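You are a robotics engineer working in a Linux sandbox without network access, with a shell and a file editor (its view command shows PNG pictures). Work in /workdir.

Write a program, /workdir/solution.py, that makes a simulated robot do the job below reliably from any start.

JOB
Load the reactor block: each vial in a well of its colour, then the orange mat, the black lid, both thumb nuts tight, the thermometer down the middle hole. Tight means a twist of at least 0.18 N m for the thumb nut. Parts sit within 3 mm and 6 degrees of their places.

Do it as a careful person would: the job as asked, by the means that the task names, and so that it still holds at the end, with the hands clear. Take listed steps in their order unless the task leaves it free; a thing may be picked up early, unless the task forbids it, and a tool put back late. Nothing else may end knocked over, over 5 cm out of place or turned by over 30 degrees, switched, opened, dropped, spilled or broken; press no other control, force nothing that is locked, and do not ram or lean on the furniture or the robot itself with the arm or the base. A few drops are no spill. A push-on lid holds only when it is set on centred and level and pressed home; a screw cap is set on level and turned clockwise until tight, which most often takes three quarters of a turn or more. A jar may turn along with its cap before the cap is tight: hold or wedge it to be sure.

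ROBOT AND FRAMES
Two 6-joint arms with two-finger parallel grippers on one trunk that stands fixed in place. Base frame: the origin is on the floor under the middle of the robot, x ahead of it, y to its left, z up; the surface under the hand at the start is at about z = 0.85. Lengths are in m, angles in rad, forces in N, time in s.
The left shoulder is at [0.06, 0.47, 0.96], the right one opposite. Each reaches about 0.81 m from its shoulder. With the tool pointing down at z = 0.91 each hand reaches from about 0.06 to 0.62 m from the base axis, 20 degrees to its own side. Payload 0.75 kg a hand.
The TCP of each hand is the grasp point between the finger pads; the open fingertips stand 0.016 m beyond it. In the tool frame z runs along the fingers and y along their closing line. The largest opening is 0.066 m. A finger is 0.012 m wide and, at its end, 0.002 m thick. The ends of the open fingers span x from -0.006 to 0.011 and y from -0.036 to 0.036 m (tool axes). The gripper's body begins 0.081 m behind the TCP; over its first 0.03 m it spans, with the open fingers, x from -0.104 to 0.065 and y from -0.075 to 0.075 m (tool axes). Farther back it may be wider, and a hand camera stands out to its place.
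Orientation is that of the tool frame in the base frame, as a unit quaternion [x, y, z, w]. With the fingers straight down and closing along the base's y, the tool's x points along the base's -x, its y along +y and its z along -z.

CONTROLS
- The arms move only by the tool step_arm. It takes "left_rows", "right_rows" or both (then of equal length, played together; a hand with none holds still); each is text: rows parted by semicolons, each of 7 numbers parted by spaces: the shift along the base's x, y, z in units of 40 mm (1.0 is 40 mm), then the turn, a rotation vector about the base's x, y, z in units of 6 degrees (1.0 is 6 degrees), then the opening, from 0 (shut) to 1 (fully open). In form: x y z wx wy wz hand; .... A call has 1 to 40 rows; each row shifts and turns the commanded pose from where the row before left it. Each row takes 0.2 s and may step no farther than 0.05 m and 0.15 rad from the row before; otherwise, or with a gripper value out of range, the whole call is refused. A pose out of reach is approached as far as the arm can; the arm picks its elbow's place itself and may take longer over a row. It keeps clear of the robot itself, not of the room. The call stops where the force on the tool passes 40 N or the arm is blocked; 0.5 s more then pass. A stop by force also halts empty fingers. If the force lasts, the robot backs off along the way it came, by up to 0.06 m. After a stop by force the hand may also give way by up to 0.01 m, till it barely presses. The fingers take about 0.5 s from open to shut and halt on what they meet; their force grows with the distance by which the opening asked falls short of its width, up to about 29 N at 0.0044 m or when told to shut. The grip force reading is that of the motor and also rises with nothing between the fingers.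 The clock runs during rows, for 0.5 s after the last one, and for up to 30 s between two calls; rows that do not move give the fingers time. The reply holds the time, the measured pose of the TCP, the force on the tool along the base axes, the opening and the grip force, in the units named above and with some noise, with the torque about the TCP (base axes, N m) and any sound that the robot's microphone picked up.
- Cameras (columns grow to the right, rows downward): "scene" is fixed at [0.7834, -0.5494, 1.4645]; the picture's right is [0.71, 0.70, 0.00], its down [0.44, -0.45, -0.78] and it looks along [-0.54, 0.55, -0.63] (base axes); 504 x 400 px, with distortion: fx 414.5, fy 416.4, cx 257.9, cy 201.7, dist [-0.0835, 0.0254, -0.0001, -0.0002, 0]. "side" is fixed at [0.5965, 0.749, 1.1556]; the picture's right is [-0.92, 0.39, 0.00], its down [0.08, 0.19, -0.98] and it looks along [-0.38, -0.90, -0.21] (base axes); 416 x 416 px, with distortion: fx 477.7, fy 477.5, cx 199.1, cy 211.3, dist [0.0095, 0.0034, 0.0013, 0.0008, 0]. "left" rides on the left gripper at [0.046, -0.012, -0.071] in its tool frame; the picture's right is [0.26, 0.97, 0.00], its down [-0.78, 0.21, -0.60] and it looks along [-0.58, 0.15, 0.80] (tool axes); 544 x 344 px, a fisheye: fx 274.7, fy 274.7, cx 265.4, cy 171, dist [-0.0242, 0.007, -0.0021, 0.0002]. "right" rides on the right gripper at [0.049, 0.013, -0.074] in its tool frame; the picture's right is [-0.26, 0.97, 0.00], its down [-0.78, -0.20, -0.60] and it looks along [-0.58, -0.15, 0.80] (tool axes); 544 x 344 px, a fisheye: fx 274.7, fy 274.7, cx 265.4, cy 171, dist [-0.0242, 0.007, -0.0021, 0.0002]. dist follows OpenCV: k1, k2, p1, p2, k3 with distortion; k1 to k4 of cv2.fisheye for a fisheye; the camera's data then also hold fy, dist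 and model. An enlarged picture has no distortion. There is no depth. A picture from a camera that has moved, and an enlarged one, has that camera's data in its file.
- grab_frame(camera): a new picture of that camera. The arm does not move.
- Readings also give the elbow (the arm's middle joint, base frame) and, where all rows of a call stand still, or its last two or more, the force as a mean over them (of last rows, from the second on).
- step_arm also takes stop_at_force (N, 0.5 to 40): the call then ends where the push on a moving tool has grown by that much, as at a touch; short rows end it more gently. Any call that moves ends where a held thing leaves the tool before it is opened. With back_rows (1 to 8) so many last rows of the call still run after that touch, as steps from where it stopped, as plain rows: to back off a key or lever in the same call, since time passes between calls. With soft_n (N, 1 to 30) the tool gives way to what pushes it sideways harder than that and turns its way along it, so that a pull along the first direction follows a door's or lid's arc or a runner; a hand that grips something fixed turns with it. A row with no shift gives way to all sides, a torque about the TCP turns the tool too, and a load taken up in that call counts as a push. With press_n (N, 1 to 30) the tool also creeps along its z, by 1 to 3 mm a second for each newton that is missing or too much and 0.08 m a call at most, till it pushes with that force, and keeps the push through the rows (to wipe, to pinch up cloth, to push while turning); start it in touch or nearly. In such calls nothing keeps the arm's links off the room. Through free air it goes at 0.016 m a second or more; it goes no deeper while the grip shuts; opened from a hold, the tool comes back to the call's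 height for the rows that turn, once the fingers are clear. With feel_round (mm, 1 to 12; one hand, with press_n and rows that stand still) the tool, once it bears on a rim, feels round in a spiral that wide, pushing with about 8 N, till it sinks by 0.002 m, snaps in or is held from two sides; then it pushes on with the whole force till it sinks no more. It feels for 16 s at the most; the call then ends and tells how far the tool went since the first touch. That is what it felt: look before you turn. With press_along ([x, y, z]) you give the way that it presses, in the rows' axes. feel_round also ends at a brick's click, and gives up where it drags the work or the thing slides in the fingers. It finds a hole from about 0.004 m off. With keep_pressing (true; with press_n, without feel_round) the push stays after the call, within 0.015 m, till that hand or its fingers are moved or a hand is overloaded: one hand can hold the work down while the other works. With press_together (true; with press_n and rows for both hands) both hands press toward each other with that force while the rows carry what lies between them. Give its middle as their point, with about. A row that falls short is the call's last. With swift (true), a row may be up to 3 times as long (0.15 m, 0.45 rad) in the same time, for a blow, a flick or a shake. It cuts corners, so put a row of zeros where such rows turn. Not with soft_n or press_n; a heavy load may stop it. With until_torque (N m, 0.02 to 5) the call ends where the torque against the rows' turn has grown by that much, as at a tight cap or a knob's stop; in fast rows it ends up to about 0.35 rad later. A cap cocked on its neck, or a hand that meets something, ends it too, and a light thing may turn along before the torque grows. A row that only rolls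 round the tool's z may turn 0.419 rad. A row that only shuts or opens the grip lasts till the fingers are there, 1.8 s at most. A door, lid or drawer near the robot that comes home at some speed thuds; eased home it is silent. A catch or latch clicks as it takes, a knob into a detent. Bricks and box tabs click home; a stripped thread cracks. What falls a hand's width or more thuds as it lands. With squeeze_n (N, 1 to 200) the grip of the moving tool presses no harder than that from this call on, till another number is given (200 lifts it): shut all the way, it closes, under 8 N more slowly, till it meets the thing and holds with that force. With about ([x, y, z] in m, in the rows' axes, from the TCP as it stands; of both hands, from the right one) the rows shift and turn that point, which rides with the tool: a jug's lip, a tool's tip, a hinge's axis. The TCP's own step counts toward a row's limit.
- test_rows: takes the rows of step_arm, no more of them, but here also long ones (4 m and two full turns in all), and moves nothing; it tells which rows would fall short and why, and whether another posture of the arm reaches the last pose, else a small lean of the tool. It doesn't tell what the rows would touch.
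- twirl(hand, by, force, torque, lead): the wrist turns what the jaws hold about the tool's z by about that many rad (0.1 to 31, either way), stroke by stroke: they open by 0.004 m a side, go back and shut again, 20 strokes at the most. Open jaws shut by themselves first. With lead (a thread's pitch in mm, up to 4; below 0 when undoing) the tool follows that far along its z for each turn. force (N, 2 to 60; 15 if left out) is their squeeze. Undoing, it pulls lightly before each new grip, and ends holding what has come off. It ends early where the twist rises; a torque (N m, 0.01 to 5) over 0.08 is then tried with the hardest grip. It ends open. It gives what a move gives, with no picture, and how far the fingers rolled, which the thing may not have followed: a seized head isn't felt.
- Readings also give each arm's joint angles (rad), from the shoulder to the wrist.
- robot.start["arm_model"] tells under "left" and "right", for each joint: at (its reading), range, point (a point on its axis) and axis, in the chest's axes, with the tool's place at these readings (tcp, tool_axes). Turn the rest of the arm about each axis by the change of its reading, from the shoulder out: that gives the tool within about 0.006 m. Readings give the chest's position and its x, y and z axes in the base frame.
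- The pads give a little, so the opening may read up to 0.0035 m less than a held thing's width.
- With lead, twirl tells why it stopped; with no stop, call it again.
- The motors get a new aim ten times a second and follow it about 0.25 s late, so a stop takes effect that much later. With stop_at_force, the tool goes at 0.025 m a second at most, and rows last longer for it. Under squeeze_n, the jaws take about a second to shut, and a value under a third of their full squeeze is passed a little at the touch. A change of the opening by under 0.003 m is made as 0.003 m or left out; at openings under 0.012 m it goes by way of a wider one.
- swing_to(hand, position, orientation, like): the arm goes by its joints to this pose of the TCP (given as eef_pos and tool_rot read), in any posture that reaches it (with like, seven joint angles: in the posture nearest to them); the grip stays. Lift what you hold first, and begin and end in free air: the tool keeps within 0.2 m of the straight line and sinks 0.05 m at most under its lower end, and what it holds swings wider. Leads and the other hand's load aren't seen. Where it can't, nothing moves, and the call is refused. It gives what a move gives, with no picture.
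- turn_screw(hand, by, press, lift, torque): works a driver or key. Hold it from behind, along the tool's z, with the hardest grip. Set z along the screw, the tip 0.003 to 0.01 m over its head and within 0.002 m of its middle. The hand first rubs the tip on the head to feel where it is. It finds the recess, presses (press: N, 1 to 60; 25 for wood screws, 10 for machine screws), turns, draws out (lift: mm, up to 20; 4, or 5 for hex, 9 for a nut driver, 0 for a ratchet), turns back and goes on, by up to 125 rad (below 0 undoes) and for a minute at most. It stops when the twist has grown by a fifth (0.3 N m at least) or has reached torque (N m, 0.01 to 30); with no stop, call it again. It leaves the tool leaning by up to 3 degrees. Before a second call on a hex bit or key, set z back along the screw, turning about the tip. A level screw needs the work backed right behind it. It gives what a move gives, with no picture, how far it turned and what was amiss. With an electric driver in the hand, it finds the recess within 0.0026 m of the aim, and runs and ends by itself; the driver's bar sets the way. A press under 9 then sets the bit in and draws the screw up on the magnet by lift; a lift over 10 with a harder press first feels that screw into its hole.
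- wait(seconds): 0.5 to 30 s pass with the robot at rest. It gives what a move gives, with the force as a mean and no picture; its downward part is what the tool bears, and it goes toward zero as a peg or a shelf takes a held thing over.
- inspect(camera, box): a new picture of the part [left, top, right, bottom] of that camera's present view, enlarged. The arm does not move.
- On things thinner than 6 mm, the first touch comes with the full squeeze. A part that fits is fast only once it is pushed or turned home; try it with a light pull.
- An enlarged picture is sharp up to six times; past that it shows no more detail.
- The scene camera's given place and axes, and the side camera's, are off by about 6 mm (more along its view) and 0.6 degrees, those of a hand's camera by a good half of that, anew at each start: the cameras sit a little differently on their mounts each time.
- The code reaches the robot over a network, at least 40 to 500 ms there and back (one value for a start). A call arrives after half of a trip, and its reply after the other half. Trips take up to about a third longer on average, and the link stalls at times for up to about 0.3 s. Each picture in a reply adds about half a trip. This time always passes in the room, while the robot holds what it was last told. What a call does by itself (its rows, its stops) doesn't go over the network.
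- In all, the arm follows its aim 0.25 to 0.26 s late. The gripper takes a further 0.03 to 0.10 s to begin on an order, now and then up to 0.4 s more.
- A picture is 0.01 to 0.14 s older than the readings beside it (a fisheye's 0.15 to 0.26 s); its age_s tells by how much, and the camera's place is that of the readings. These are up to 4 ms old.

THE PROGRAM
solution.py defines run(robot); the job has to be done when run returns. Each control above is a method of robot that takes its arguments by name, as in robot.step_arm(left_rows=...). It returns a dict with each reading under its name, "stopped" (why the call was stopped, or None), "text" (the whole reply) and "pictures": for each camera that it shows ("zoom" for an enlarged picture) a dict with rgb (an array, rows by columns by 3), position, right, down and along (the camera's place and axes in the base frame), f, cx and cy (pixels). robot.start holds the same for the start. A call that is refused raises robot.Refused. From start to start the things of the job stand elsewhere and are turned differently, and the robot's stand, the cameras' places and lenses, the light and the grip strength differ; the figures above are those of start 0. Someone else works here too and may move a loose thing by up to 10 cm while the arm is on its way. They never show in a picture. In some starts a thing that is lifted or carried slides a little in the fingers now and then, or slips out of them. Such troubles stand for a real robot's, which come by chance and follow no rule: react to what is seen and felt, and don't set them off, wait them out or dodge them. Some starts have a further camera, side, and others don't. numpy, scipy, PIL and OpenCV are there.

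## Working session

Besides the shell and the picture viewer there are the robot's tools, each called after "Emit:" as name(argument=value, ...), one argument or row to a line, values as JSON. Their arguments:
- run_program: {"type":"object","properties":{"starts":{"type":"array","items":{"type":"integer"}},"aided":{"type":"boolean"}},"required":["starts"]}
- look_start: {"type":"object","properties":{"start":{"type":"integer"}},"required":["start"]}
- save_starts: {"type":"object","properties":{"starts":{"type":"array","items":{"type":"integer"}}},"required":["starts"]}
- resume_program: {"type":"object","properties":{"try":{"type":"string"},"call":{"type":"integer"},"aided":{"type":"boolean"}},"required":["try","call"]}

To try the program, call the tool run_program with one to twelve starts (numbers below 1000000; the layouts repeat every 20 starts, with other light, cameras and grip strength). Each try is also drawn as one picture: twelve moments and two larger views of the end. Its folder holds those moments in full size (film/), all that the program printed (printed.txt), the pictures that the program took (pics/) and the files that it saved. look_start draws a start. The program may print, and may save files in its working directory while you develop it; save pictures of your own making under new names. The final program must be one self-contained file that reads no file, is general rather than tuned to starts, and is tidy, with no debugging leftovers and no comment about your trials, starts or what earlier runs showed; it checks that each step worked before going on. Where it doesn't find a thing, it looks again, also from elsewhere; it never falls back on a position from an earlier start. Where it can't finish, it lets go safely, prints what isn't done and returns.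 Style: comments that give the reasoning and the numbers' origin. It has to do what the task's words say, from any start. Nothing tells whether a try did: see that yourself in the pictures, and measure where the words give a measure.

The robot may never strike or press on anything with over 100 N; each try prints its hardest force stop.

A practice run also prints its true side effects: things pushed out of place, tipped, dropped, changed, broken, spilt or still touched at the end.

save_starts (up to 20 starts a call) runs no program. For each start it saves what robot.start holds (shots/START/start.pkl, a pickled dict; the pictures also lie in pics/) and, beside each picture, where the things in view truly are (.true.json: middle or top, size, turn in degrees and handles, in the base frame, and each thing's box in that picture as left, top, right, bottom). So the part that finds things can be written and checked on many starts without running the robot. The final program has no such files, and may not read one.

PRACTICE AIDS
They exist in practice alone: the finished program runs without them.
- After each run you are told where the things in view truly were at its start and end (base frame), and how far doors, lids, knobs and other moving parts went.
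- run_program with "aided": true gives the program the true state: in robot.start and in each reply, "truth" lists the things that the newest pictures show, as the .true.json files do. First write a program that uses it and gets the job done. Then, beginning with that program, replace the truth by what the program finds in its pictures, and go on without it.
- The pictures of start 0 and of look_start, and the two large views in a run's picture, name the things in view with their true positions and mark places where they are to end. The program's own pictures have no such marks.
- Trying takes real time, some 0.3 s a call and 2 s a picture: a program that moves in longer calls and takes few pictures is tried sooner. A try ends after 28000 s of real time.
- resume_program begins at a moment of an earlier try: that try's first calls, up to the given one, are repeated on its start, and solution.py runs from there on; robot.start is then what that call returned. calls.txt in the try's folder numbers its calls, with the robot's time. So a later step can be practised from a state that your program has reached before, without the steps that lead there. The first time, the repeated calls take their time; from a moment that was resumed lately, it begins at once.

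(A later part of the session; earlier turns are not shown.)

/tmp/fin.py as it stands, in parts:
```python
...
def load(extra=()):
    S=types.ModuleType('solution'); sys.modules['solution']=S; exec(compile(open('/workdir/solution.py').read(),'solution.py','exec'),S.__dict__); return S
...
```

Emit:
run_program(
  starts=[711,718,719,713,704,709,700,703,702,716],
  aided=false,
)

```text
start 711: the program ran to its end; ended at 1765 s after 1011 calls; force stops 0; side effects: none; picture: runs/029_start711/film.png
truly, at the start (base frame, m): reactor block middle [0.388, -0.235, 0.891], turned -94.0 degrees; red vial middle [0.376, 0.156, 0.872], turned -175.0 degrees; yellow vial middle [0.317, -0.092, 0.872], turned 31.0 degrees; green vial middle [0.418, 0.134, 0.872], turned 32.0 degrees; blue vial middle [0.255, -0.072, 0.872], turned -101.0 degrees; purple vial middle [0.277, 0.128, 0.872], turned 60.0 degrees; blue vial middle [0.468, 0.132, 0.872], turned -60.0 degrees; purple vial middle [0.241, 0.05, 0.872], turned -150.0 degrees; red vial middle [0.317, 0.162, 0.872], turned 27.0 degrees; yellow vial middle [0.319, 0.115, 0.872], turned 23.0 degrees; green vial middle [0.382, 0.122, 0.872], turned -27.0 degrees; seal mat middle [0.498, -0.254, 0.862], turned -95.0 degrees; reactor lid middle [0.287, -0.317, 0.865], turned -79.0 degrees; thermometer middle [0.469, 0.047, 0.904], turned -90.0 degrees; thumb nut middle [0.341, 0.021, 0.876], turned -146.0 degrees; thumb nut middle [0.255, -0.009, 0.858], turned -78.0 degrees
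truly, at the end (base frame, m): reactor block middle [0.383, -0.237, 0.891], turned -93.0 degrees; red vial middle [0.371, -0.177, 0.88], turned -62.0 degrees; yellow vial middle [0.396, -0.268, 0.88], turned 117.0 degrees; green vial middle [0.368, -0.236, 0.88], turned -179.0 degrees; blue vial middle [0.4, -0.178, 0.88], turned 91.0 degrees; purple vial middle [0.365, -0.296, 0.88], turned -56.0 degrees; blue vial middle [0.367, -0.267, 0.88], turned 56.0 degrees; purple vial middle [0.399, -0.208, 0.88], turned -1.0 degrees; red vial middle [0.398, -0.238, 0.88], turned 55.0 degrees; yellow vial middle [0.369, -0.207, 0.88], turned -70.0 degrees; green vial middle [0.395, -0.298, 0.88], turned 120.0 degrees; seal mat middle [0.383, -0.238, 0.905], turned -93.0 degrees; reactor lid middle [0.383, -0.238, 0.913], turned -93.0 degrees; thermometer middle [0.383, -0.237, 0.896], turned -2.0 degrees; thumb nut middle [0.379, -0.326, 0.926], turned -47.0 degrees; thumb nut middle [0.387, -0.149, 0.926], turned -81.0 degrees
A thumb nut holds a twist of 0.26 N m.
A thumb nut holds a twist of 0.24 N m.
A thumb nut holds a twist of 0.29 N m.
A thumb nut holds a twist of 0.33 N m.
The reactor block is loaded.

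start 718: the program crashed; ended at 3176 s after 1940 calls; force stops 0; side effects: none; picture: runs/029_start718/film.png
truly, at the start (base frame, m): reactor block middle [0.49, -0.11, 0.891], turned -90.0 degrees; red vial middle [0.46, 0.203, 0.872], turned -71.0 degrees; yellow vial middle [0.568, 0.192, 0.872], turned -96.0 degrees; green vial middle [0.423, 0.218, 0.872], turned 92.0 degrees; blue vial middle [0.425, 0.024, 0.872], turned -48.0 degrees; purple vial middle [0.347, 0.118, 0.872], turned -8.0 degrees; blue vial middle [0.508, 0.025, 0.872], turned 127.0 degrees; purple vial middle [0.41, 0.251, 0.872], turned -8.0 degrees; red vial middle [0.433, -0.016, 0.872], turned -157.0 degrees; yellow vial middle [0.355, 0.154, 0.872], turned 167.0 degrees; green vial middle [0.373, 0.215, 0.872], turned -45.0 degrees; seal mat middle [0.6, -0.185, 0.862], turned -101.0 degrees; reactor lid middle [0.38, -0.164, 0.865], turned -86.0 degrees; thermometer middle [0.569, 0.147, 0.904], turned -90.0 degrees; thumb nut middle [0.56, 0.011, 0.858], turned 46.0 degrees; thumb nut middle [0.361, 0.015, 0.858], turned -113.0 degrees
truly, at the end (base frame, m): reactor block middle [0.518, -0.08, 0.891], turned -122.0 degrees; red vial middle [0.538, -0.021, 0.88], turned -177.0 degrees; yellow vial middle [0.515, -0.113, 0.88], turned -173.0 degrees; green vial middle [0.506, -0.072, 0.88], turned 93.0 degrees; blue vial middle [0.49, -0.097, 0.88], turned -161.0 degrees; purple vial middle [0.474, -0.123, 0.88], turned -11.0 degrees; blue vial middle [0.563, -0.037, 0.88], turned 99.0 degrees; purple vial middle [0.547, -0.062, 0.88], turned -100.0 degrees; red vial middle [0.531, -0.088, 0.88], turned 155.0 degrees; yellow vial middle [0.522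, -0.046, 0.88], turned -117.0 degrees; green vial middle [0.499, -0.139, 0.88], turned -53.0 degrees; seal mat middle [0.519, -0.08, 0.905], turned -122.0 degrees; reactor lid middle [0.519, -0.08, 0.913], turned 58.0 degrees; thermometer middle [0.569, 0.147, 0.904], turned -90.0 degrees; thumb nut middle [0.565, -0.004, 0.926], turned 61.0 degrees; thumb nut middle [0.471, -0.155, 0.926], turned 47.0 degrees
A thumb nut holds a twist of 0.32 N m.
Looking again: the thumb nut isn't on its stud.
Looking again: the fingers missed the thumb nut.
Looking again: the thumb nuts don't get tight.
Traceback (most recent call last):
  File "solution.py", line 1950, in run
    job.persist(*steps[0][1:])
    ~~~~~~~~~~~^^^^^^^^^^^^^^^
  File "solution.py", line 1932, in persist
    return step()
  File "solution.py", line 1898, in tighten_nuts
    nut.tightened += self.wring(nut)
                     ~~~~~~~~~~^^^^^
  File "solution.py", line 1863, in wring
    arm, grasps = self.reach_for(nut)
                  ~~~~~~~~~~~~~~^^^^^
  File "solution.py", line 1830, in reach_for
    arm.swing(shifted(nut.pose @ grasps[0], 25 * MM * Z))
    ~~~~~~~~~^^^^^^^^^^^^^^^^^^^^^^^^^^^^^^^^^^^^^^^^^^^^
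  File "solution.py", line 299, in swing
    self.line(T)
    ~~~~~~~~~^^^
  File "solution.py", line 262, in line
    self.follow(self.straight(T, step))
                ~~~~~~~~~~~~~^^^^^^^^^
  File "solution.py", line 258, in straight
    rows = int(max(norm(T[:3, 3] - A[:3, 3]) / step, norm(turn_between(A, T)) / 0.12)) + 1
           ~~~^^^^^^^^^^^^^^^^^^^^^^^^^^^^^^^^^^^^^^^^^^^^^^^^^^^^^^^^^^^^^^^^^^^^^^^^
ValueError: cannot convert float NaN to integer

start 719: the program ran to its end; ended at 2161 s after 1272 calls; force stops 0; side effects: none; picture: runs/029_start719/film.png
truly, at the start (base frame, m): reactor block middle [0.373, -0.138, 0.891], turned -98.0 degrees; red vial middle [0.307, 0.243, 0.872], turned -76.0 degrees; yellow vial middle [0.244, 0.025, 0.872], turned 108.0 degrees; green vial middle [0.469, 0.063, 0.876], turned -90.0 degrees; blue vial middle [0.46, -0.004, 0.872], turned -97.0 degrees; purple vial middle [0.33, 0.204, 0.857], turned -14.0 degrees; blue vial middle [0.4, 0.024, 0.872], turned -18.0 degrees; purple vial middle [0.312, 0.007, 0.872], turned -163.0 degrees; red vial middle [0.328, 0.294, 0.872], turned -171.0 degrees; yellow vial middle [0.251, 0.162, 0.872], turned -17.0 degrees; green vial middle [0.243, 0.115, 0.872], turned -156.0 degrees; seal mat middle [0.48, -0.136, 0.862], turned -94.0 degrees; reactor lid middle [0.269, -0.134, 0.865], turned -95.0 degrees; thermometer middle [0.469, 0.147, 0.904], turned -90.0 degrees; thumb nut middle [0.422, 0.208, 0.858], turned 115.0 degrees; thumb nut middle [0.473, 0.215, 0.858], turned -54.0 degrees
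truly, at the end (base frame, m): reactor block middle [0.371, -0.138, 0.891], turned -98.0 degrees; red vial middle [0.386, -0.14, 0.88], turned 109.0 degrees; yellow vial middle [0.382, -0.17, 0.88], turned -169.0 degrees; green vial middle [0.378, -0.199, 0.88], turned 45.0 degrees; blue vial middle [0.393, -0.08, 0.88], turned -15.0 degrees; purple vial middle [0.348, -0.196, 0.88], turned -163.0 degrees; blue vial middle [0.352, -0.166, 0.88], turned 65.0 degrees; purple vial middle [0.39, -0.11, 0.88], turned -81.0 degrees; red vial middle [0.364, -0.077, 0.88], turned -60.0 degrees; yellow vial middle [0.36, -0.106, 0.88], turned 151.0 degrees; green vial middle [0.356, -0.136, 0.88], turned 61.0 degrees; seal mat middle [0.37, -0.138, 0.905], turned -98.0 degrees; reactor lid middle [0.37, -0.138, 0.913], turned -98.0 degrees; thermometer middle [0.371, -0.138, 0.896], turned -82.0 degrees; thumb nut middle [0.359, -0.226, 0.926], turned -148.0 degrees; thumb nut middle [0.383, -0.05, 0.926], turned 162.0 degrees
Looking again: the purple vial isn't where it was.
Looking again: the right arm stopped: stopped in row 7 (right hand): the held thing left the tool; the commanded pose is now the measured one.
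A thumb nut holds a twist of 0.26 N m.
A thumb nut holds a twist of 0.30 N m.
A thumb nut holds a twist of 0.31 N m.
A thumb nut holds a twist of 0.27 N m.
The reactor block is loaded.

start 713: the program ran to its end; ended at 2283 s after 1292 calls; force stops 0; side effects: none; picture: runs/029_start713/film.png
truly, at the start (base frame, m): reactor block middle [0.39, -0.06, 0.891], turned -90.0 degrees; red vial middle [0.459, 0.285, 0.872], turned -13.0 degrees; yellow vial middle [0.394, 0.245, 0.872], turned 113.0 degrees; green vial middle [0.384, 0.282, 0.872], turned -26.0 degrees; blue vial middle [0.325, 0.287, 0.872], turned 104.0 degrees; purple vial middle [0.345, 0.067, 0.872], turned 94.0 degrees; blue vial middle [0.242, 0.175, 0.872], turned -46.0 degrees; purple vial middle [0.25, 0.258, 0.872], turned -130.0 degrees; red vial middle [0.446, 0.059, 0.872], turned 76.0 degrees; yellow vial middle [0.301, 0.113, 0.876], turned -90.0 degrees; green vial middle [0.406, 0.066, 0.872], turned -19.0 degrees; seal mat middle [0.47, -0.107, 0.862], turned -88.0 degrees; reactor lid middle [0.274, -0.041, 0.865], turned -93.0 degrees; thermometer middle [0.469, 0.197, 0.904], turned -90.0 degrees; thumb nut middle [0.288, 0.079, 0.862], turned -178.0 degrees; thumb nut middle [0.441, 0.144, 0.876], turned -39.0 degrees
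truly, at the end (base frame, m): reactor block middle [0.387, -0.059, 0.891], turned -90.0 degrees; red vial middle [0.402, -0.059, 0.88], turned -23.0 degrees; yellow vial middle [0.403, -0.089, 0.88], turned -37.0 degrees; green vial middle [0.372, -0.059, 0.88], turned 146.0 degrees; blue vial middle [0.402, 0.001, 0.88], turned 159.0 degrees; purple vial middle [0.402, -0.029, 0.88], turned 56.0 degrees; blue vial middle [0.373, -0.089, 0.88], turned 44.0 degrees; purple vial middle [0.373, -0.119, 0.88], turned 36.0 degrees; red vial middle [0.372, 0.001, 0.88], turned 6.0 degrees; yellow vial middle [0.372, -0.029, 0.88], turned -130.0 degrees; green vial middle [0.403, -0.119, 0.88], turned -159.0 degrees; seal mat middle [0.387, -0.059, 0.905], turned -90.0 degrees; reactor lid middle [0.387, -0.059, 0.913], turned -90.0 degrees; thermometer middle [0.387, -0.059, 0.896], turned -75.0 degrees; thumb nut middle [0.388, -0.148, 0.926], turned 135.0 degrees; thumb nut middle [0.386, 0.03, 0.926], turned 94.0 degrees
Looking again: the thumb nut isn't where it was.
A thumb nut holds a twist of 0.27 N m.
A thumb nut holds a twist of 0.24 N m.
A thumb nut holds a twist of 0.30 N m.
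A thumb nut holds a twist of 0.27 N m.
The reactor block is loaded.

start 704: the program ran to its end; ended at 2746 s after 1267 calls; force stops 0; side effects: none; picture: runs/029_start704/film.png
truly, at the start (base frame, m): reactor block middle [0.453, -0.207, 0.891], turned -89.0 degrees; red vial middle [0.412, -0.047, 0.872], turned -109.0 degrees; yellow vial middle [0.374, 0.196, 0.872], turned 13.0 degrees; green vial middle [0.497, 0.151, 0.872], turned -88.0 degrees; blue vial middle [0.294, 0.12, 0.872], turned 134.0 degrees; purple vial middle [0.343, -0.074, 0.872], turned 32.0 degrees; blue vial middle [0.502, 0.187, 0.872], turned 76.0 degrees; purple vial middle [0.294, 0.194, 0.872], turned -145.0 degrees; red vial middle [0.465, 0.175, 0.872], turned -101.0 degrees; yellow vial middle [0.381, 0.154, 0.872], turned 60.0 degrees; green vial middle [0.311, 0.069, 0.872], turned -52.0 degrees; seal mat middle [0.539, -0.164, 0.862], turned -88.0 degrees; reactor lid middle [0.327, -0.245, 0.865], turned -84.0 degrees; thermometer middle [0.519, 0.097, 0.904], turned -90.0 degrees; thumb nut middle [0.531, -0.062, 0.873], turned -107.0 degrees; thumb nut middle [0.366, 0.102, 0.876], turned 70.0 degrees
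truly, at the end (base frame, m): reactor block middle [0.444, -0.206, 0.891], turned -88.0 degrees; red vial middle [0.459, -0.205, 0.88], turned -15.0 degrees; yellow vial middle [0.428, -0.176, 0.88], turned 135.0 degrees; green vial middle [0.429, -0.206, 0.88], turned 54.0 degrees; blue vial middle [0.457, -0.145, 0.88], turned 152.0 degrees; purple vial middle [0.458, -0.175, 0.88], turned -13.0 degrees; blue vial middle [0.43, -0.237, 0.88], turned -89.0 degrees; purple vial middle [0.431, -0.267, 0.88], turned 37.0 degrees; red vial middle [0.427, -0.146, 0.88], turned -129.0 degrees; yellow vial middle [0.46, -0.235, 0.88], turned 162.0 degrees; green vial middle [0.461, -0.265, 0.88], turned 145.0 degrees; seal mat middle [0.444, -0.206, 0.905], turned -88.0 degrees; reactor lid middle [0.444, -0.206, 0.913], turned 92.0 degrees; thermometer middle [0.444, -0.206, 0.896], turned 168.0 degrees; thumb nut middle [0.441, -0.117, 0.926], turned 58.0 degrees; thumb nut middle [0.448, -0.295, 0.926], turned 99.0 degrees
Looking again: the thumb nut isn't where it was.
A thumb nut holds a twist of 0.27 N m.
A thumb nut holds a twist of 0.25 N m.
A thumb nut holds a twist of 0.32 N m.
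A thumb nut holds a twist of 0.32 N m.
The reactor block is loaded.

start 709: the program ran to its end; ended at 1978 s after 1128 calls; force stops 0; side effects: none; picture: runs/029_start709/film.png
truly, at the start (base frame, m): reactor block middle [0.443, -0.175, 0.891], turned -88.0 degrees; red vial middle [0.286, 0.149, 0.872], turned 74.0 degrees; yellow vial middle [0.456, 0.211, 0.872], turned 35.0 degrees; green vial middle [0.47, 0.148, 0.872], turned 91.0 degrees; blue vial middle [0.307, 0.013, 0.872], turned -42.0 degrees; purple vial middle [0.409, 0.215, 0.872], turned -94.0 degrees; blue vial middle [0.287, -0.033, 0.872], turned 41.0 degrees; purple vial middle [0.476, -0.037, 0.872], turned 81.0 degrees; red vial middle [0.518, 0.143, 0.872], turned -102.0 degrees; yellow vial middle [0.3, 0.1, 0.872], turned 42.0 degrees; green vial middle [0.414, 0.141, 0.872], turned 144.0 degrees; seal mat middle [0.528, -0.204, 0.862], turned -87.0 degrees; reactor lid middle [0.341, -0.17, 0.865], turned -97.0 degrees; thermometer middle [0.519, 0.097, 0.904], turned -90.0 degrees; thumb nut middle [0.383, -0.032, 0.858], turned -3.0 degrees; thumb nut middle [0.343, 0.164, 0.858], turned -127.0 degrees
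truly, at the end (base frame, m): reactor block middle [0.437, -0.176, 0.891], turned -86.0 degrees; red vial middle [0.418, -0.117, 0.88], turned -82.0 degrees; yellow vial middle [0.42, -0.147, 0.88], turned -171.0 degrees; green vial middle [0.422, -0.178, 0.88], turned -113.0 degrees; blue vial middle [0.448, -0.115, 0.88], turned -24.0 degrees; purple vial middle [0.427, -0.237, 0.88], turned 32.0 degrees; blue vial middle [0.425, -0.207, 0.88], turned 150.0 degrees; purple vial middle [0.45, -0.145, 0.88], turned 26.0 degrees; red vial middle [0.452, -0.175, 0.88], turned 129.0 degrees; yellow vial middle [0.454, -0.205, 0.88], turned -28.0 degrees; green vial middle [0.457, -0.235, 0.88], turned -121.0 degrees; seal mat middle [0.438, -0.176, 0.905], turned -86.0 degrees; reactor lid middle [0.438, -0.176, 0.913], turned 94.0 degrees; thermometer middle [0.438, -0.176, 0.896], turned -176.0 degrees; thumb nut middle [0.444, -0.265, 0.926], turned 47.0 degrees; thumb nut middle [0.431, -0.088, 0.926], turned -51.0 degrees
A thumb nut holds a twist of 0.25 N m.
A thumb nut holds a twist of 0.25 N m.
A thumb nut holds a twist of 0.35 N m.
A thumb nut holds a twist of 0.26 N m.
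The reactor block is loaded.

start 700: the program ran to its end; ended at 1952 s after 1132 calls; force stops 0; side effects: none; picture: runs/029_start700/film.png
truly, at the start (base frame, m): reactor block middle [0.391, -0.184, 0.891], turned -84.0 degrees; red vial middle [0.433, -0.032, 0.872], turned 105.0 degrees; yellow vial middle [0.329, 0.196, 0.872], turned 158.0 degrees; green vial middle [0.268, -0.027, 0.872], turned -74.0 degrees; blue vial middle [0.259, 0.208, 0.872], turned 115.0 degrees; purple vial middle [0.349, -0.034, 0.872], turned -95.0 degrees; blue vial middle [0.301, 0.055, 0.876], turned 138.0 degrees; purple vial middle [0.247, 0.04, 0.872], turned 89.0 degrees; red vial middle [0.283, 0.161, 0.872], turned -157.0 degrees; yellow vial middle [0.258, 0.119, 0.872], turned 40.0 degrees; green vial middle [0.477, 0.232, 0.872], turned 76.0 degrees; seal mat middle [0.504, -0.164, 0.862], turned -85.0 degrees; reactor lid middle [0.275, -0.179, 0.865], turned -80.0 degrees; thermometer middle [0.469, 0.097, 0.904], turned -90.0 degrees; thumb nut middle [0.354, 0.098, 0.876], turned -144.0 degrees; thumb nut middle [0.356, 0.148, 0.858], turned 16.0 degrees
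truly, at the end (base frame, m): reactor block middle [0.384, -0.186, 0.891], turned -85.0 degrees; red vial middle [0.399, -0.185, 0.88], turned -36.0 degrees; yellow vial middle [0.366, -0.158, 0.88], turned 69.0 degrees; green vial middle [0.404, -0.244, 0.88], turned 106.0 degrees; blue vial middle [0.372, -0.217, 0.88], turned -16.0 degrees; purple vial middle [0.396, -0.155, 0.88], turned -1.0 degrees; blue vial middle [0.393, -0.125, 0.88], turned 10.0 degrees; purple vial middle [0.375, -0.248, 0.88], turned -44.0 degrees; red vial middle [0.363, -0.128, 0.88], turned -68.0 degrees; yellow vial middle [0.402, -0.215, 0.88], turned -117.0 degrees; green vial middle [0.369, -0.188, 0.88], turned -61.0 degrees; seal mat middle [0.383, -0.187, 0.905], turned -85.0 degrees; reactor lid middle [0.384, -0.186, 0.913], turned -84.0 degrees; thermometer middle [0.384, -0.186, 0.896], turned 157.0 degrees; thumb nut middle [0.392, -0.275, 0.926], turned -23.0 degrees; thumb nut middle [0.375, -0.098, 0.926], turned -178.0 degrees
Looking again: the thumb nut isn't where it was.
A thumb nut holds a twist of 0.27 N m.
A thumb nut holds a twist of 0.32 N m.
A thumb nut holds a twist of 0.32 N m.
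A thumb nut holds a twist of 0.32 N m.
The reactor block is loaded.

start 703: the program ran to its end; ended at 1873 s after 1105 calls; force stops 0; side effects: none; picture: runs/029_start703/film.png
truly, at the start (base frame, m): reactor block middle [0.378, -0.171, 0.891], turned -90.0 degrees; red vial middle [0.479, 0.148, 0.872], turned 160.0 degrees; yellow vial middle [0.379, 0.238, 0.872], turned 109.0 degrees; green vial middle [0.412, -0.034, 0.872], turned -28.0 degrees; blue vial middle [0.259, 0.048, 0.872], turned 127.0 degrees; purple vial middle [0.391, 0.194, 0.872], turned 156.0 degrees; blue vial middle [0.427, 0.055, 0.876], turned 163.0 degrees; purple vial middle [0.353, -0.041, 0.872], turned -80.0 degrees; red vial middle [0.469, -0.041, 0.872], turned 171.0 degrees; yellow vial middle [0.386, 0.154, 0.872], turned 3.0 degrees; green vial middle [0.441, 0.146, 0.872], turned -24.0 degrees; seal mat middle [0.473, -0.173, 0.862], turned -96.0 degrees; reactor lid middle [0.278, -0.155, 0.865], turned -92.0 degrees; thermometer middle [0.469, 0.097, 0.904], turned -90.0 degrees; thumb nut middle [0.269, 0.151, 0.858], turned 95.0 degrees; thumb nut middle [0.325, 0.158, 0.858], turned -33.0 degrees
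truly, at the end (base frame, m): reactor block middle [0.373, -0.173, 0.891], turned -89.0 degrees; red vial middle [0.357, -0.113, 0.88], turned 145.0 degrees; yellow vial middle [0.388, -0.202, 0.88], turned 21.0 degrees; green vial middle [0.389, -0.232, 0.88], turned -157.0 degrees; blue vial middle [0.387, -0.112, 0.88], turned 147.0 degrees; purple vial middle [0.359, -0.232, 0.88], turned -157.0 degrees; blue vial middle [0.358, -0.203, 0.88], turned -112.0 degrees; purple vial middle [0.388, -0.142, 0.88], turned 21.0 degrees; red vial middle [0.388, -0.172, 0.88], turned 37.0 degrees; yellow vial middle [0.358, -0.142, 0.88], turned -39.0 degrees; green vial middle [0.357, -0.173, 0.88], turned 99.0 degrees; seal mat middle [0.373, -0.172, 0.905], turned -89.0 degrees; reactor lid middle [0.373, -0.172, 0.913], turned -89.0 degrees; thermometer middle [0.373, -0.172, 0.896], turned 166.0 degrees; thumb nut middle [0.374, -0.262, 0.926], turned 120.0 degrees; thumb nut middle [0.372, -0.084, 0.926], turned 126.0 degrees
A thumb nut holds a twist of 0.28 N m.
A thumb nut holds a twist of 0.29 N m.
A thumb nut holds a twist of 0.29 N m.
A thumb nut holds a twist of 0.27 N m.
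The reactor block is loaded.

start 702: the program ran to its end; ended at 2079 s after 1195 calls; force stops 0; side effects: none; picture: runs/029_start702/film.png
truly, at the start (base frame, m): reactor block middle [0.373, -0.133, 0.891], turned 92.0 degrees; red vial middle [0.44, -0.03, 0.872], turned -6.0 degrees; yellow vial middle [0.285, 0.222, 0.872], turned 1.0 degrees; green vial middle [0.424, 0.012, 0.872], turned -76.0 degrees; blue vial middle [0.415, 0.242, 0.872], turned 171.0 degrees; purple vial middle [0.249, 0.042, 0.872], turned 33.0 degrees; blue vial middle [0.361, 0.188, 0.872], turned -76.0 degrees; purple vial middle [0.245, 0.135, 0.872], turned -13.0 degrees; red vial middle [0.466, 0.217, 0.872], turned 95.0 degrees; yellow vial middle [0.389, 0.011, 0.872], turned -138.0 degrees; green vial middle [0.25, 0.096, 0.872], turned 111.0 degrees; seal mat middle [0.481, -0.166, 0.862], turned -92.0 degrees; reactor lid middle [0.289, -0.097, 0.865], turned -90.0 degrees; thermometer middle [0.469, 0.147, 0.904], turned -90.0 degrees; thumb nut middle [0.34, 0.117, 0.876], turned -13.0 degrees; thumb nut middle [0.33, 0.242, 0.858], turned 61.0 degrees
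truly, at the end (base frame, m): reactor block middle [0.363, -0.138, 0.891], turned 89.0 degrees; red vial middle [0.378, -0.198, 0.88], turned -142.0 degrees; yellow vial middle [0.349, -0.107, 0.88], turned -90.0 degrees; green vial middle [0.379, -0.138, 0.88], turned 164.0 degrees; blue vial middle [0.348, -0.197, 0.88], turned -99.0 degrees; purple vial middle [0.348, -0.168, 0.88], turned 125.0 degrees; blue vial middle [0.379, -0.108, 0.88], turned 138.0 degrees; purple vial middle [0.379, -0.078, 0.88], turned 48.0 degrees; red vial middle [0.349, -0.138, 0.88], turned 7.0 degrees; yellow vial middle [0.378, -0.168, 0.88], turned 87.0 degrees; green vial middle [0.349, -0.077, 0.88], turned 63.0 degrees; seal mat middle [0.364, -0.137, 0.905], turned -91.0 degrees; reactor lid middle [0.364, -0.137, 0.913], turned -91.0 degrees; thermometer middle [0.364, -0.137, 0.896], turned -74.0 degrees; thumb nut middle [0.365, -0.049, 0.926], turned 147.0 degrees; thumb nut middle [0.362, -0.227, 0.926], turned 39.0 degrees
Looking again: the thumb nut isn't where it was.
A thumb nut holds a twist of 0.28 N m.
A thumb nut holds a twist of 0.27 N m.
A thumb nut holds a twist of 0.27 N m.
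A thumb nut holds a twist of 0.34 N m.
The reactor block is loaded.

start 716: the program ran to its end; ended at 2212 s after 1082 calls; force stops 0; side effects: none; picture: runs/029_start716/film.png
truly, at the start (base frame, m): reactor block middle [0.435, -0.198, 0.891], turned -103.0 degrees; red vial middle [0.324, 0.214, 0.872], turned -129.0 degrees; yellow vial middle [0.389, -0.034, 0.872], turned -109.0 degrees; green vial middle [0.435, 0.189, 0.872], turned 6.0 degrees; blue vial middle [0.389, 0.232, 0.872], turned 16.0 degrees; purple vial middle [0.347, -0.054, 0.872], turned -135.0 degrees; blue vial middle [0.288, 0.095, 0.872], turned -156.0 degrees; purple vial middle [0.315, -0.011, 0.872], turned -118.0 degrees; red vial middle [0.36, 0.163, 0.872], turned 8.0 degrees; yellow vial middle [0.461, -0.052, 0.872], turned 109.0 degrees; green vial middle [0.295, 0.155, 0.872], turned 115.0 degrees; seal mat middle [0.555, -0.171, 0.862], turned -82.0 degrees; reactor lid middle [0.31, -0.206, 0.865], turned -90.0 degrees; thermometer middle [0.519, 0.097, 0.904], turned -90.0 degrees; thumb nut middle [0.521, 0.003, 0.876], turned -150.0 degrees; thumb nut middle [0.474, 0.13, 0.858], turned -112.0 degrees
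truly, at the end (base frame, m): reactor block middle [0.43, -0.197, 0.891], turned -102.0 degrees; red vial middle [0.428, -0.135, 0.88], turned -23.0 degrees; yellow vial middle [0.422, -0.164, 0.88], turned -33.0 degrees; green vial middle [0.432, -0.259, 0.88], turned -128.0 degrees; blue vial middle [0.409, -0.223, 0.88], turned -102.0 degrees; purple vial middle [0.451, -0.17, 0.88], turned -57.0 degrees; blue vial middle [0.457, -0.141, 0.88], turned -153.0 degrees; purple vial middle [0.403, -0.252, 0.88], turned 34.0 degrees; red vial middle [0.445, -0.2, 0.88], turned 70.0 degrees; yellow vial middle [0.438, -0.229, 0.88], turned -173.0 degrees; green vial middle [0.415, -0.193, 0.88], turned -152.0 degrees; seal mat middle [0.43, -0.197, 0.905], turned -102.0 degrees; reactor lid middle [0.43, -0.197, 0.913], turned -102.0 degrees; thermometer middle [0.43, -0.197, 0.896], turned -12.0 degrees; thumb nut middle [0.411, -0.284, 0.926], turned -66.0 degrees; thumb nut middle [0.449, -0.11, 0.926], turned -51.0 degrees
A thumb nut holds a twist of 0.27 N m.
A thumb nut holds a twist of 0.26 N m.
A thumb nut holds a twist of 0.28 N m.
A thumb nut holds a twist of 0.31 N m.
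The reactor block is loaded.
```

```bash
cd /workdir && python3 - <<'E'
import pickle,glob
for d in sorted(glob.glob('runs/026_*'))+sorted(glob.glob('runs/028_*')):
    L=pickle.load(open(d+'/log.pkl','rb')); print(d[-3:],len(L),round(sum(r.get('real',0) for n,k,r in L)/60),'min',end=' | ')
E
echo; sed -n '/CHECKPOINT down/,/CHECKPOINT tight/p' runs/026_start538/notes.txt | grep -v -E "  aim|nudge" | cut -c1-130 | head -70; awk 'NR>1000' runs/029_start718/calls.txt | grep -v step_arm | awk '{printf "%s:%s:%s ",$1,$2,substr($4,1,1)}' | cut -c1-2600
```

```text
501 1299 103 min | 502 1037 98 min | 505 1258 98 min | 509 1329 103 min | 512 1317 109 min | 513 1107 91 min | 516 1078 98 min | 519 1436 110 min | 520 1238 92 min | 523 1210 109 min | 524 1102 92 min | 538 1372 112 min | 626 1398 74 min | 627 1317 69 min | 628 1358 74 min | 630 1679 85 min | 631 2487 131 min | 634 1084 63 min | 635 1716 94 min | 637 2033 92 min | 
1075 1881 CHECKPOINT down
1075 1881 stroke right 7 29.999999999999993
1079 1886 gauge 0.65 -2.1 0.0 -0.4 / -0.1 -0.1 -0.0 919.4 []
1084 1894 grip thumb nut 0.024 33.1 -1.8 0.8 -0.3 / -0.0 -0.1 0.3
1085 1898 wring None -4.4 1.3 -0.0 / -0.0 0.6 -75.1 [-0.08  0.28 -0.12]
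1087 1902 stroke right 22 0.0
1094 1914 gauge 0.73 2.3 1.5 -0.0 / 0.0 0.4 0.0 919.7 []
1097 1919 grip thumb nut 0.0256 32.8 -0.7 -0.2 1.6 / 0.0 -0.1 0.1
1098 1926 wring None 0.6 -0.3 -0.3 / 0.8 -0.3 -179.8 [-0.09  0.11  0.01]
1100 1929 stroke right 8 29.999999999999993
1105 1937 gauge 0.71 -3.2 -0.3 -0.4 / 0.0 -0.0 0.0 919.0 []
1109 1944 grip thumb nut 0.0256 33.4 -0.8 -0.5 2.1 / 0.4 -0.1 0.1
1110 1947 wring None -5.6 2.5 -0.3 / -1.0 1.0 -89.6 [-0.11 -0.06 -0.05]
1112 1951 stroke right 22 0.0
1119 1964 gauge 0.7 -1.0 -1.4 -0.4 / 0.1 0.3 0.0 919.3 []
1122 1969 grip thumb nut 0.0244 33.6 1.6 -1.0 0.0 / 0.0 -0.5 -0.3
1123 1975 wring None -2.4 0.6 -0.1 / 1.3 -0.1 -180.0 [0.17 0.16 0.05]
1125 1979 stroke right 7 25.000000000000004
1130 1988 gauge 0.75 -3.0 -0.8 -0.2 / 0.2 -0.3 -0.0 918.9 []
1136 1999 grip thumb nut 0.0252 32.8 -0.1 -0.8 0.6 / 0.1 -0.1 -0.1
1137 2002 wring None -4.6 1.1 -0.4 / 0.0 0.5 -74.7 [ 0.03 -0.13  0.01]
1139 2006 stroke right 22 0.0
1144 2016 gauge 0.76 2.9 -0.6 -0.1 / -0.1 0.3 0.0 919.2 []
1148 2024 grip thumb nut 0.024 33.0 -0.6 -0.2 -1.1 / -0.0 0.0 0.3
1149 2030 wring None -0.0 0.1 -0.4 / 0.3 -0.1 -179.8 [-0.09  0.26  0.07]
1151 2033 stroke right 7 25.000000000000004
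1158 2044 gauge 0.7 -0.2 -0.3 0.7 / -0.0 -0.2 -0.0 919.6 []
1163 2053 grip thumb nut 0.0256 33.2 -0.4 0.3 -0.0 / 0.4 -0.1 0.1
1164 2056 wring None -4.9 0.6 -0.0 / -0.2 0.7 -74.4 [ 0.13 -0.3  -0.02]
1166 2060 stroke right 22 0.0
1171 2070 gauge 0.71 -0.9 -0.6 -0.6 / 0.1 0.3 0.0 918.6 []
1176 2079 grip thumb nut 0.024 32.7 0.3 -0.1 1.7 / 0.2 -0.4 -0.1
1177 2085 wring None -1.8 -0.2 -0.6 / 1.4 0.0 -179.5 [-0.38  0.26  0.04]
1179 2089 stroke right 7 25.000000000000004
1184 2098 gauge 0.66 -3.5 -0.6 -0.2 / -0.0 -0.2 -0.0 919.4 []
1190 2109 grip thumb nut 0.0256 32.6 0.2 -0.0 -0.1 / 0.2 -0.3 0.0
1191 2112 wring None -9.1 -0.1 -0.4 / -0.5 0.8 -74.1 [-0.12  0.26 -0.03]
1193 2116 stroke right 22 0.0
1199 2127 gauge 0.71 -1.0 -0.1 -1.1 / -0.1 0.2 0.0 917.6 []
1202 2132 grip thumb nut 0.024 32.8 -0.7 -0.0 0.3 / 0.1 0.1 0.1
1203 2138 wring stopped in row 17 (right hand): the torque grew by the amount asked; the commanded pose is now the measured one -0
1204 2140   push 0.17 -0.7 -0.4 -0.4 / -0.1 -0.2 -120.2 2.1
1205 2141   push 0.3 -0.7 -0.4 -0.4 / -0.0 -0.3 -122.1 2.1
1206 2142   push 0.28 -0.6 -0.3 -0.4 / 0.0 -0.1 -124.5 2.1
1207 2143   push 0.28 -0.7 -0.3 -0.4 / 0.1 -0.2 -127.2 2.0
1208 2144   push 0.34 -0.6 -0.3 -0.5 / 0.1 -0.3 -129.3 2.0
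1209 2145   push 0.37 -0.8 -0.3 -0.4 / 0.0 -0.3 -132.0 2.0
1211 2149 stroke right 8 25.000000000000004
1219 2159 gauge 0.68 -4.4 -0.4 -0.7 / -0.1 -0.2 -0.0 918.7 []
1224 2168 grip thumb nut 0.0256 32.7 -0.2 -0.2 0.7 / 0.1 -0.5 0.0
1225 2172 wring stopped in row 10 (right hand): the torque grew by the amount asked; the commanded pose is now the measured one -7
1227 2175 stroke right 8 25.000000000000004
1236 2187 gauge 0.69 -6.0 -1.9 0.4 / 0.4 -0.1 0.0 919.1 []
1241 2195 grip thumb nut 0.0256 32.9 0.0 0.3 -0.5 / -0.2 -0.4 0.0
1242 2197 wring stopped in row 4 (right hand): the torque grew by the amount asked; the commanded pose is now the measured one -2.
1243 2198   push 0.1 -2.2 -1.8 -0.6 / -0.1 -0.4 -19.0 2.4
1244 2199   push 0.2 -2.4 -1.7 -0.6 / -0.0 -0.5 -21.2 2.2
1245 2201   push 0.24 -2.7 -1.7 -0.5 / -0.0 -0.5 -23.7 2.2
1246 2202   push 0.18 -2.8 -1.5 -0.5 / 0.0 -0.6 -25.9 2.2
1247 2203   push 0.17 -3.0 -1.5 -0.6 / 0.2 -0.8 -28.6 2.1
1248 2204   push 0.27 -3.3 -1.5 -0.6 / 0.2 -0.8 -30.6 2.1
1249 2205   push 0.32 -3.5 -1.4 -0.6 / 0.3 -0.7 -33.0 2.2
1250 2206   push 0.32 -3.6 -1.3 -0.6 / 0.1 -0.7 -35.4 2.2
1251 2207   push 0.26 -3.7 -1.1 -0.6 / -0.0 -0.6 -37.8 2.3
1252 2208   push 0.29 -4.1 -1.2 -0.5 / 0.3 -0.7 -40.7 2.2
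1253 2210   push 0.25 -4.3 -1.0 -0.4 / 0.3 -0.8 -43.1 2.4
1254 2211   push 0.25 -4.4 -0.9 -0.5 / 0.3 -0.8 -45.4 2.3
1255 2212   push 0.27 -4.6 -0.9 -0.4 / 0.1 -0.7 -47.9 2.4
1256 2213   push 0.27 -4.6 -0.9 -0.6 / 0.2 -0.9 -50.2 2.5
1257 2214   push 0.28 -4.8 -0.8 -0.5 / 0.2 -0.9 -52.8 2.4
1011:1722.2:i 1022:1740.3:i 1029:1751.8:i 1041:1770.3:i 1053:1790.9:i 1064:1808.2:i 1075:1825.8:i 1087:1844.7:i 1092:1851.6:i 1103:1875.8:i 1121:1908.0:i 1135:1936.0:i 1145:1958.9:i 1159:1986.0:i 1173:2015.5:i 1186:2043.6:i 1202:2067.1:i 1213:2089.5:i 1241:2129.1:i 1270:2171.1:i 1296:2208.4:i 1323:2244.2:i 1335:2264.6:i 1344:2276.9:g 1348:2281.7:g 1353:2288.0:g 1357:2293.3:g 1360:2297.3:g 1363:2302.2:g 1371:2311.9:g 1378:2319.1:g 1382:2323.1:g 1385:2326.7:g 1389:2337.4:g 1392:2341.3:g 1395:2345.3:g 1399:2351.1:g 1402:2356.6:g 1406:2362.5:g 1409:2367.1:g 1412:2370.8:g 1416:2375.8:g 1420:2380.4:g 1425:2394.9:i 1441:2422.6:i 1456:2450.9:i 1484:2489.1:i 1510:2524.1:i 1523:2545.1:i 1544:2574.4:i 1561:2609.6:i 1573:2631.8:i 1587:2653.1:g 1590:2656.9:g 1594:2662.4:g 1597:2666.9:g 1601:2671.5:g 1604:2676.3:g 1607:2680.9:g 1611:2685.7:g 1616:2691.6:g 1625:2700.8:g 1629:2711.5:g 1632:2714.9:g 1635:2718.5:g 1638:2722.9:g 1643:2728.4:g 1647:2734.0:g 1650:2739.0:g 1655:2744.3:g 1659:2748.6:g 1664:2754.4:g 1668:2761.3:i 1680:2783.0:i 1694:2809.2:i 1710:2835.0:i 1733:2865.4:i 1747:2889.2:i 1762:2912.4:i 1781:2940.9:i 1796:2964.6:i 1810:2985.6:i 1826:3009.1:i 1849:3043.0:i 1867:3071.2:g 1870:3074.6:g 1874:3079.2:g 1877:3083.4:g 1881:3087.8:g 1886:3094.1:g 1889:3099.1:g 1893:3103.4:g 1897:3107.6:g 1900:3111.4:g 1904:3122.2:g 1908:3126.8:g 1912:3131.7:g 1915:3136.1:g 1920:3141.7:g 1923:3146.7:g 1926:3151.5:g 1929:3155.2:g 1934:3161.0:g 1938:3165.5:g 
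```

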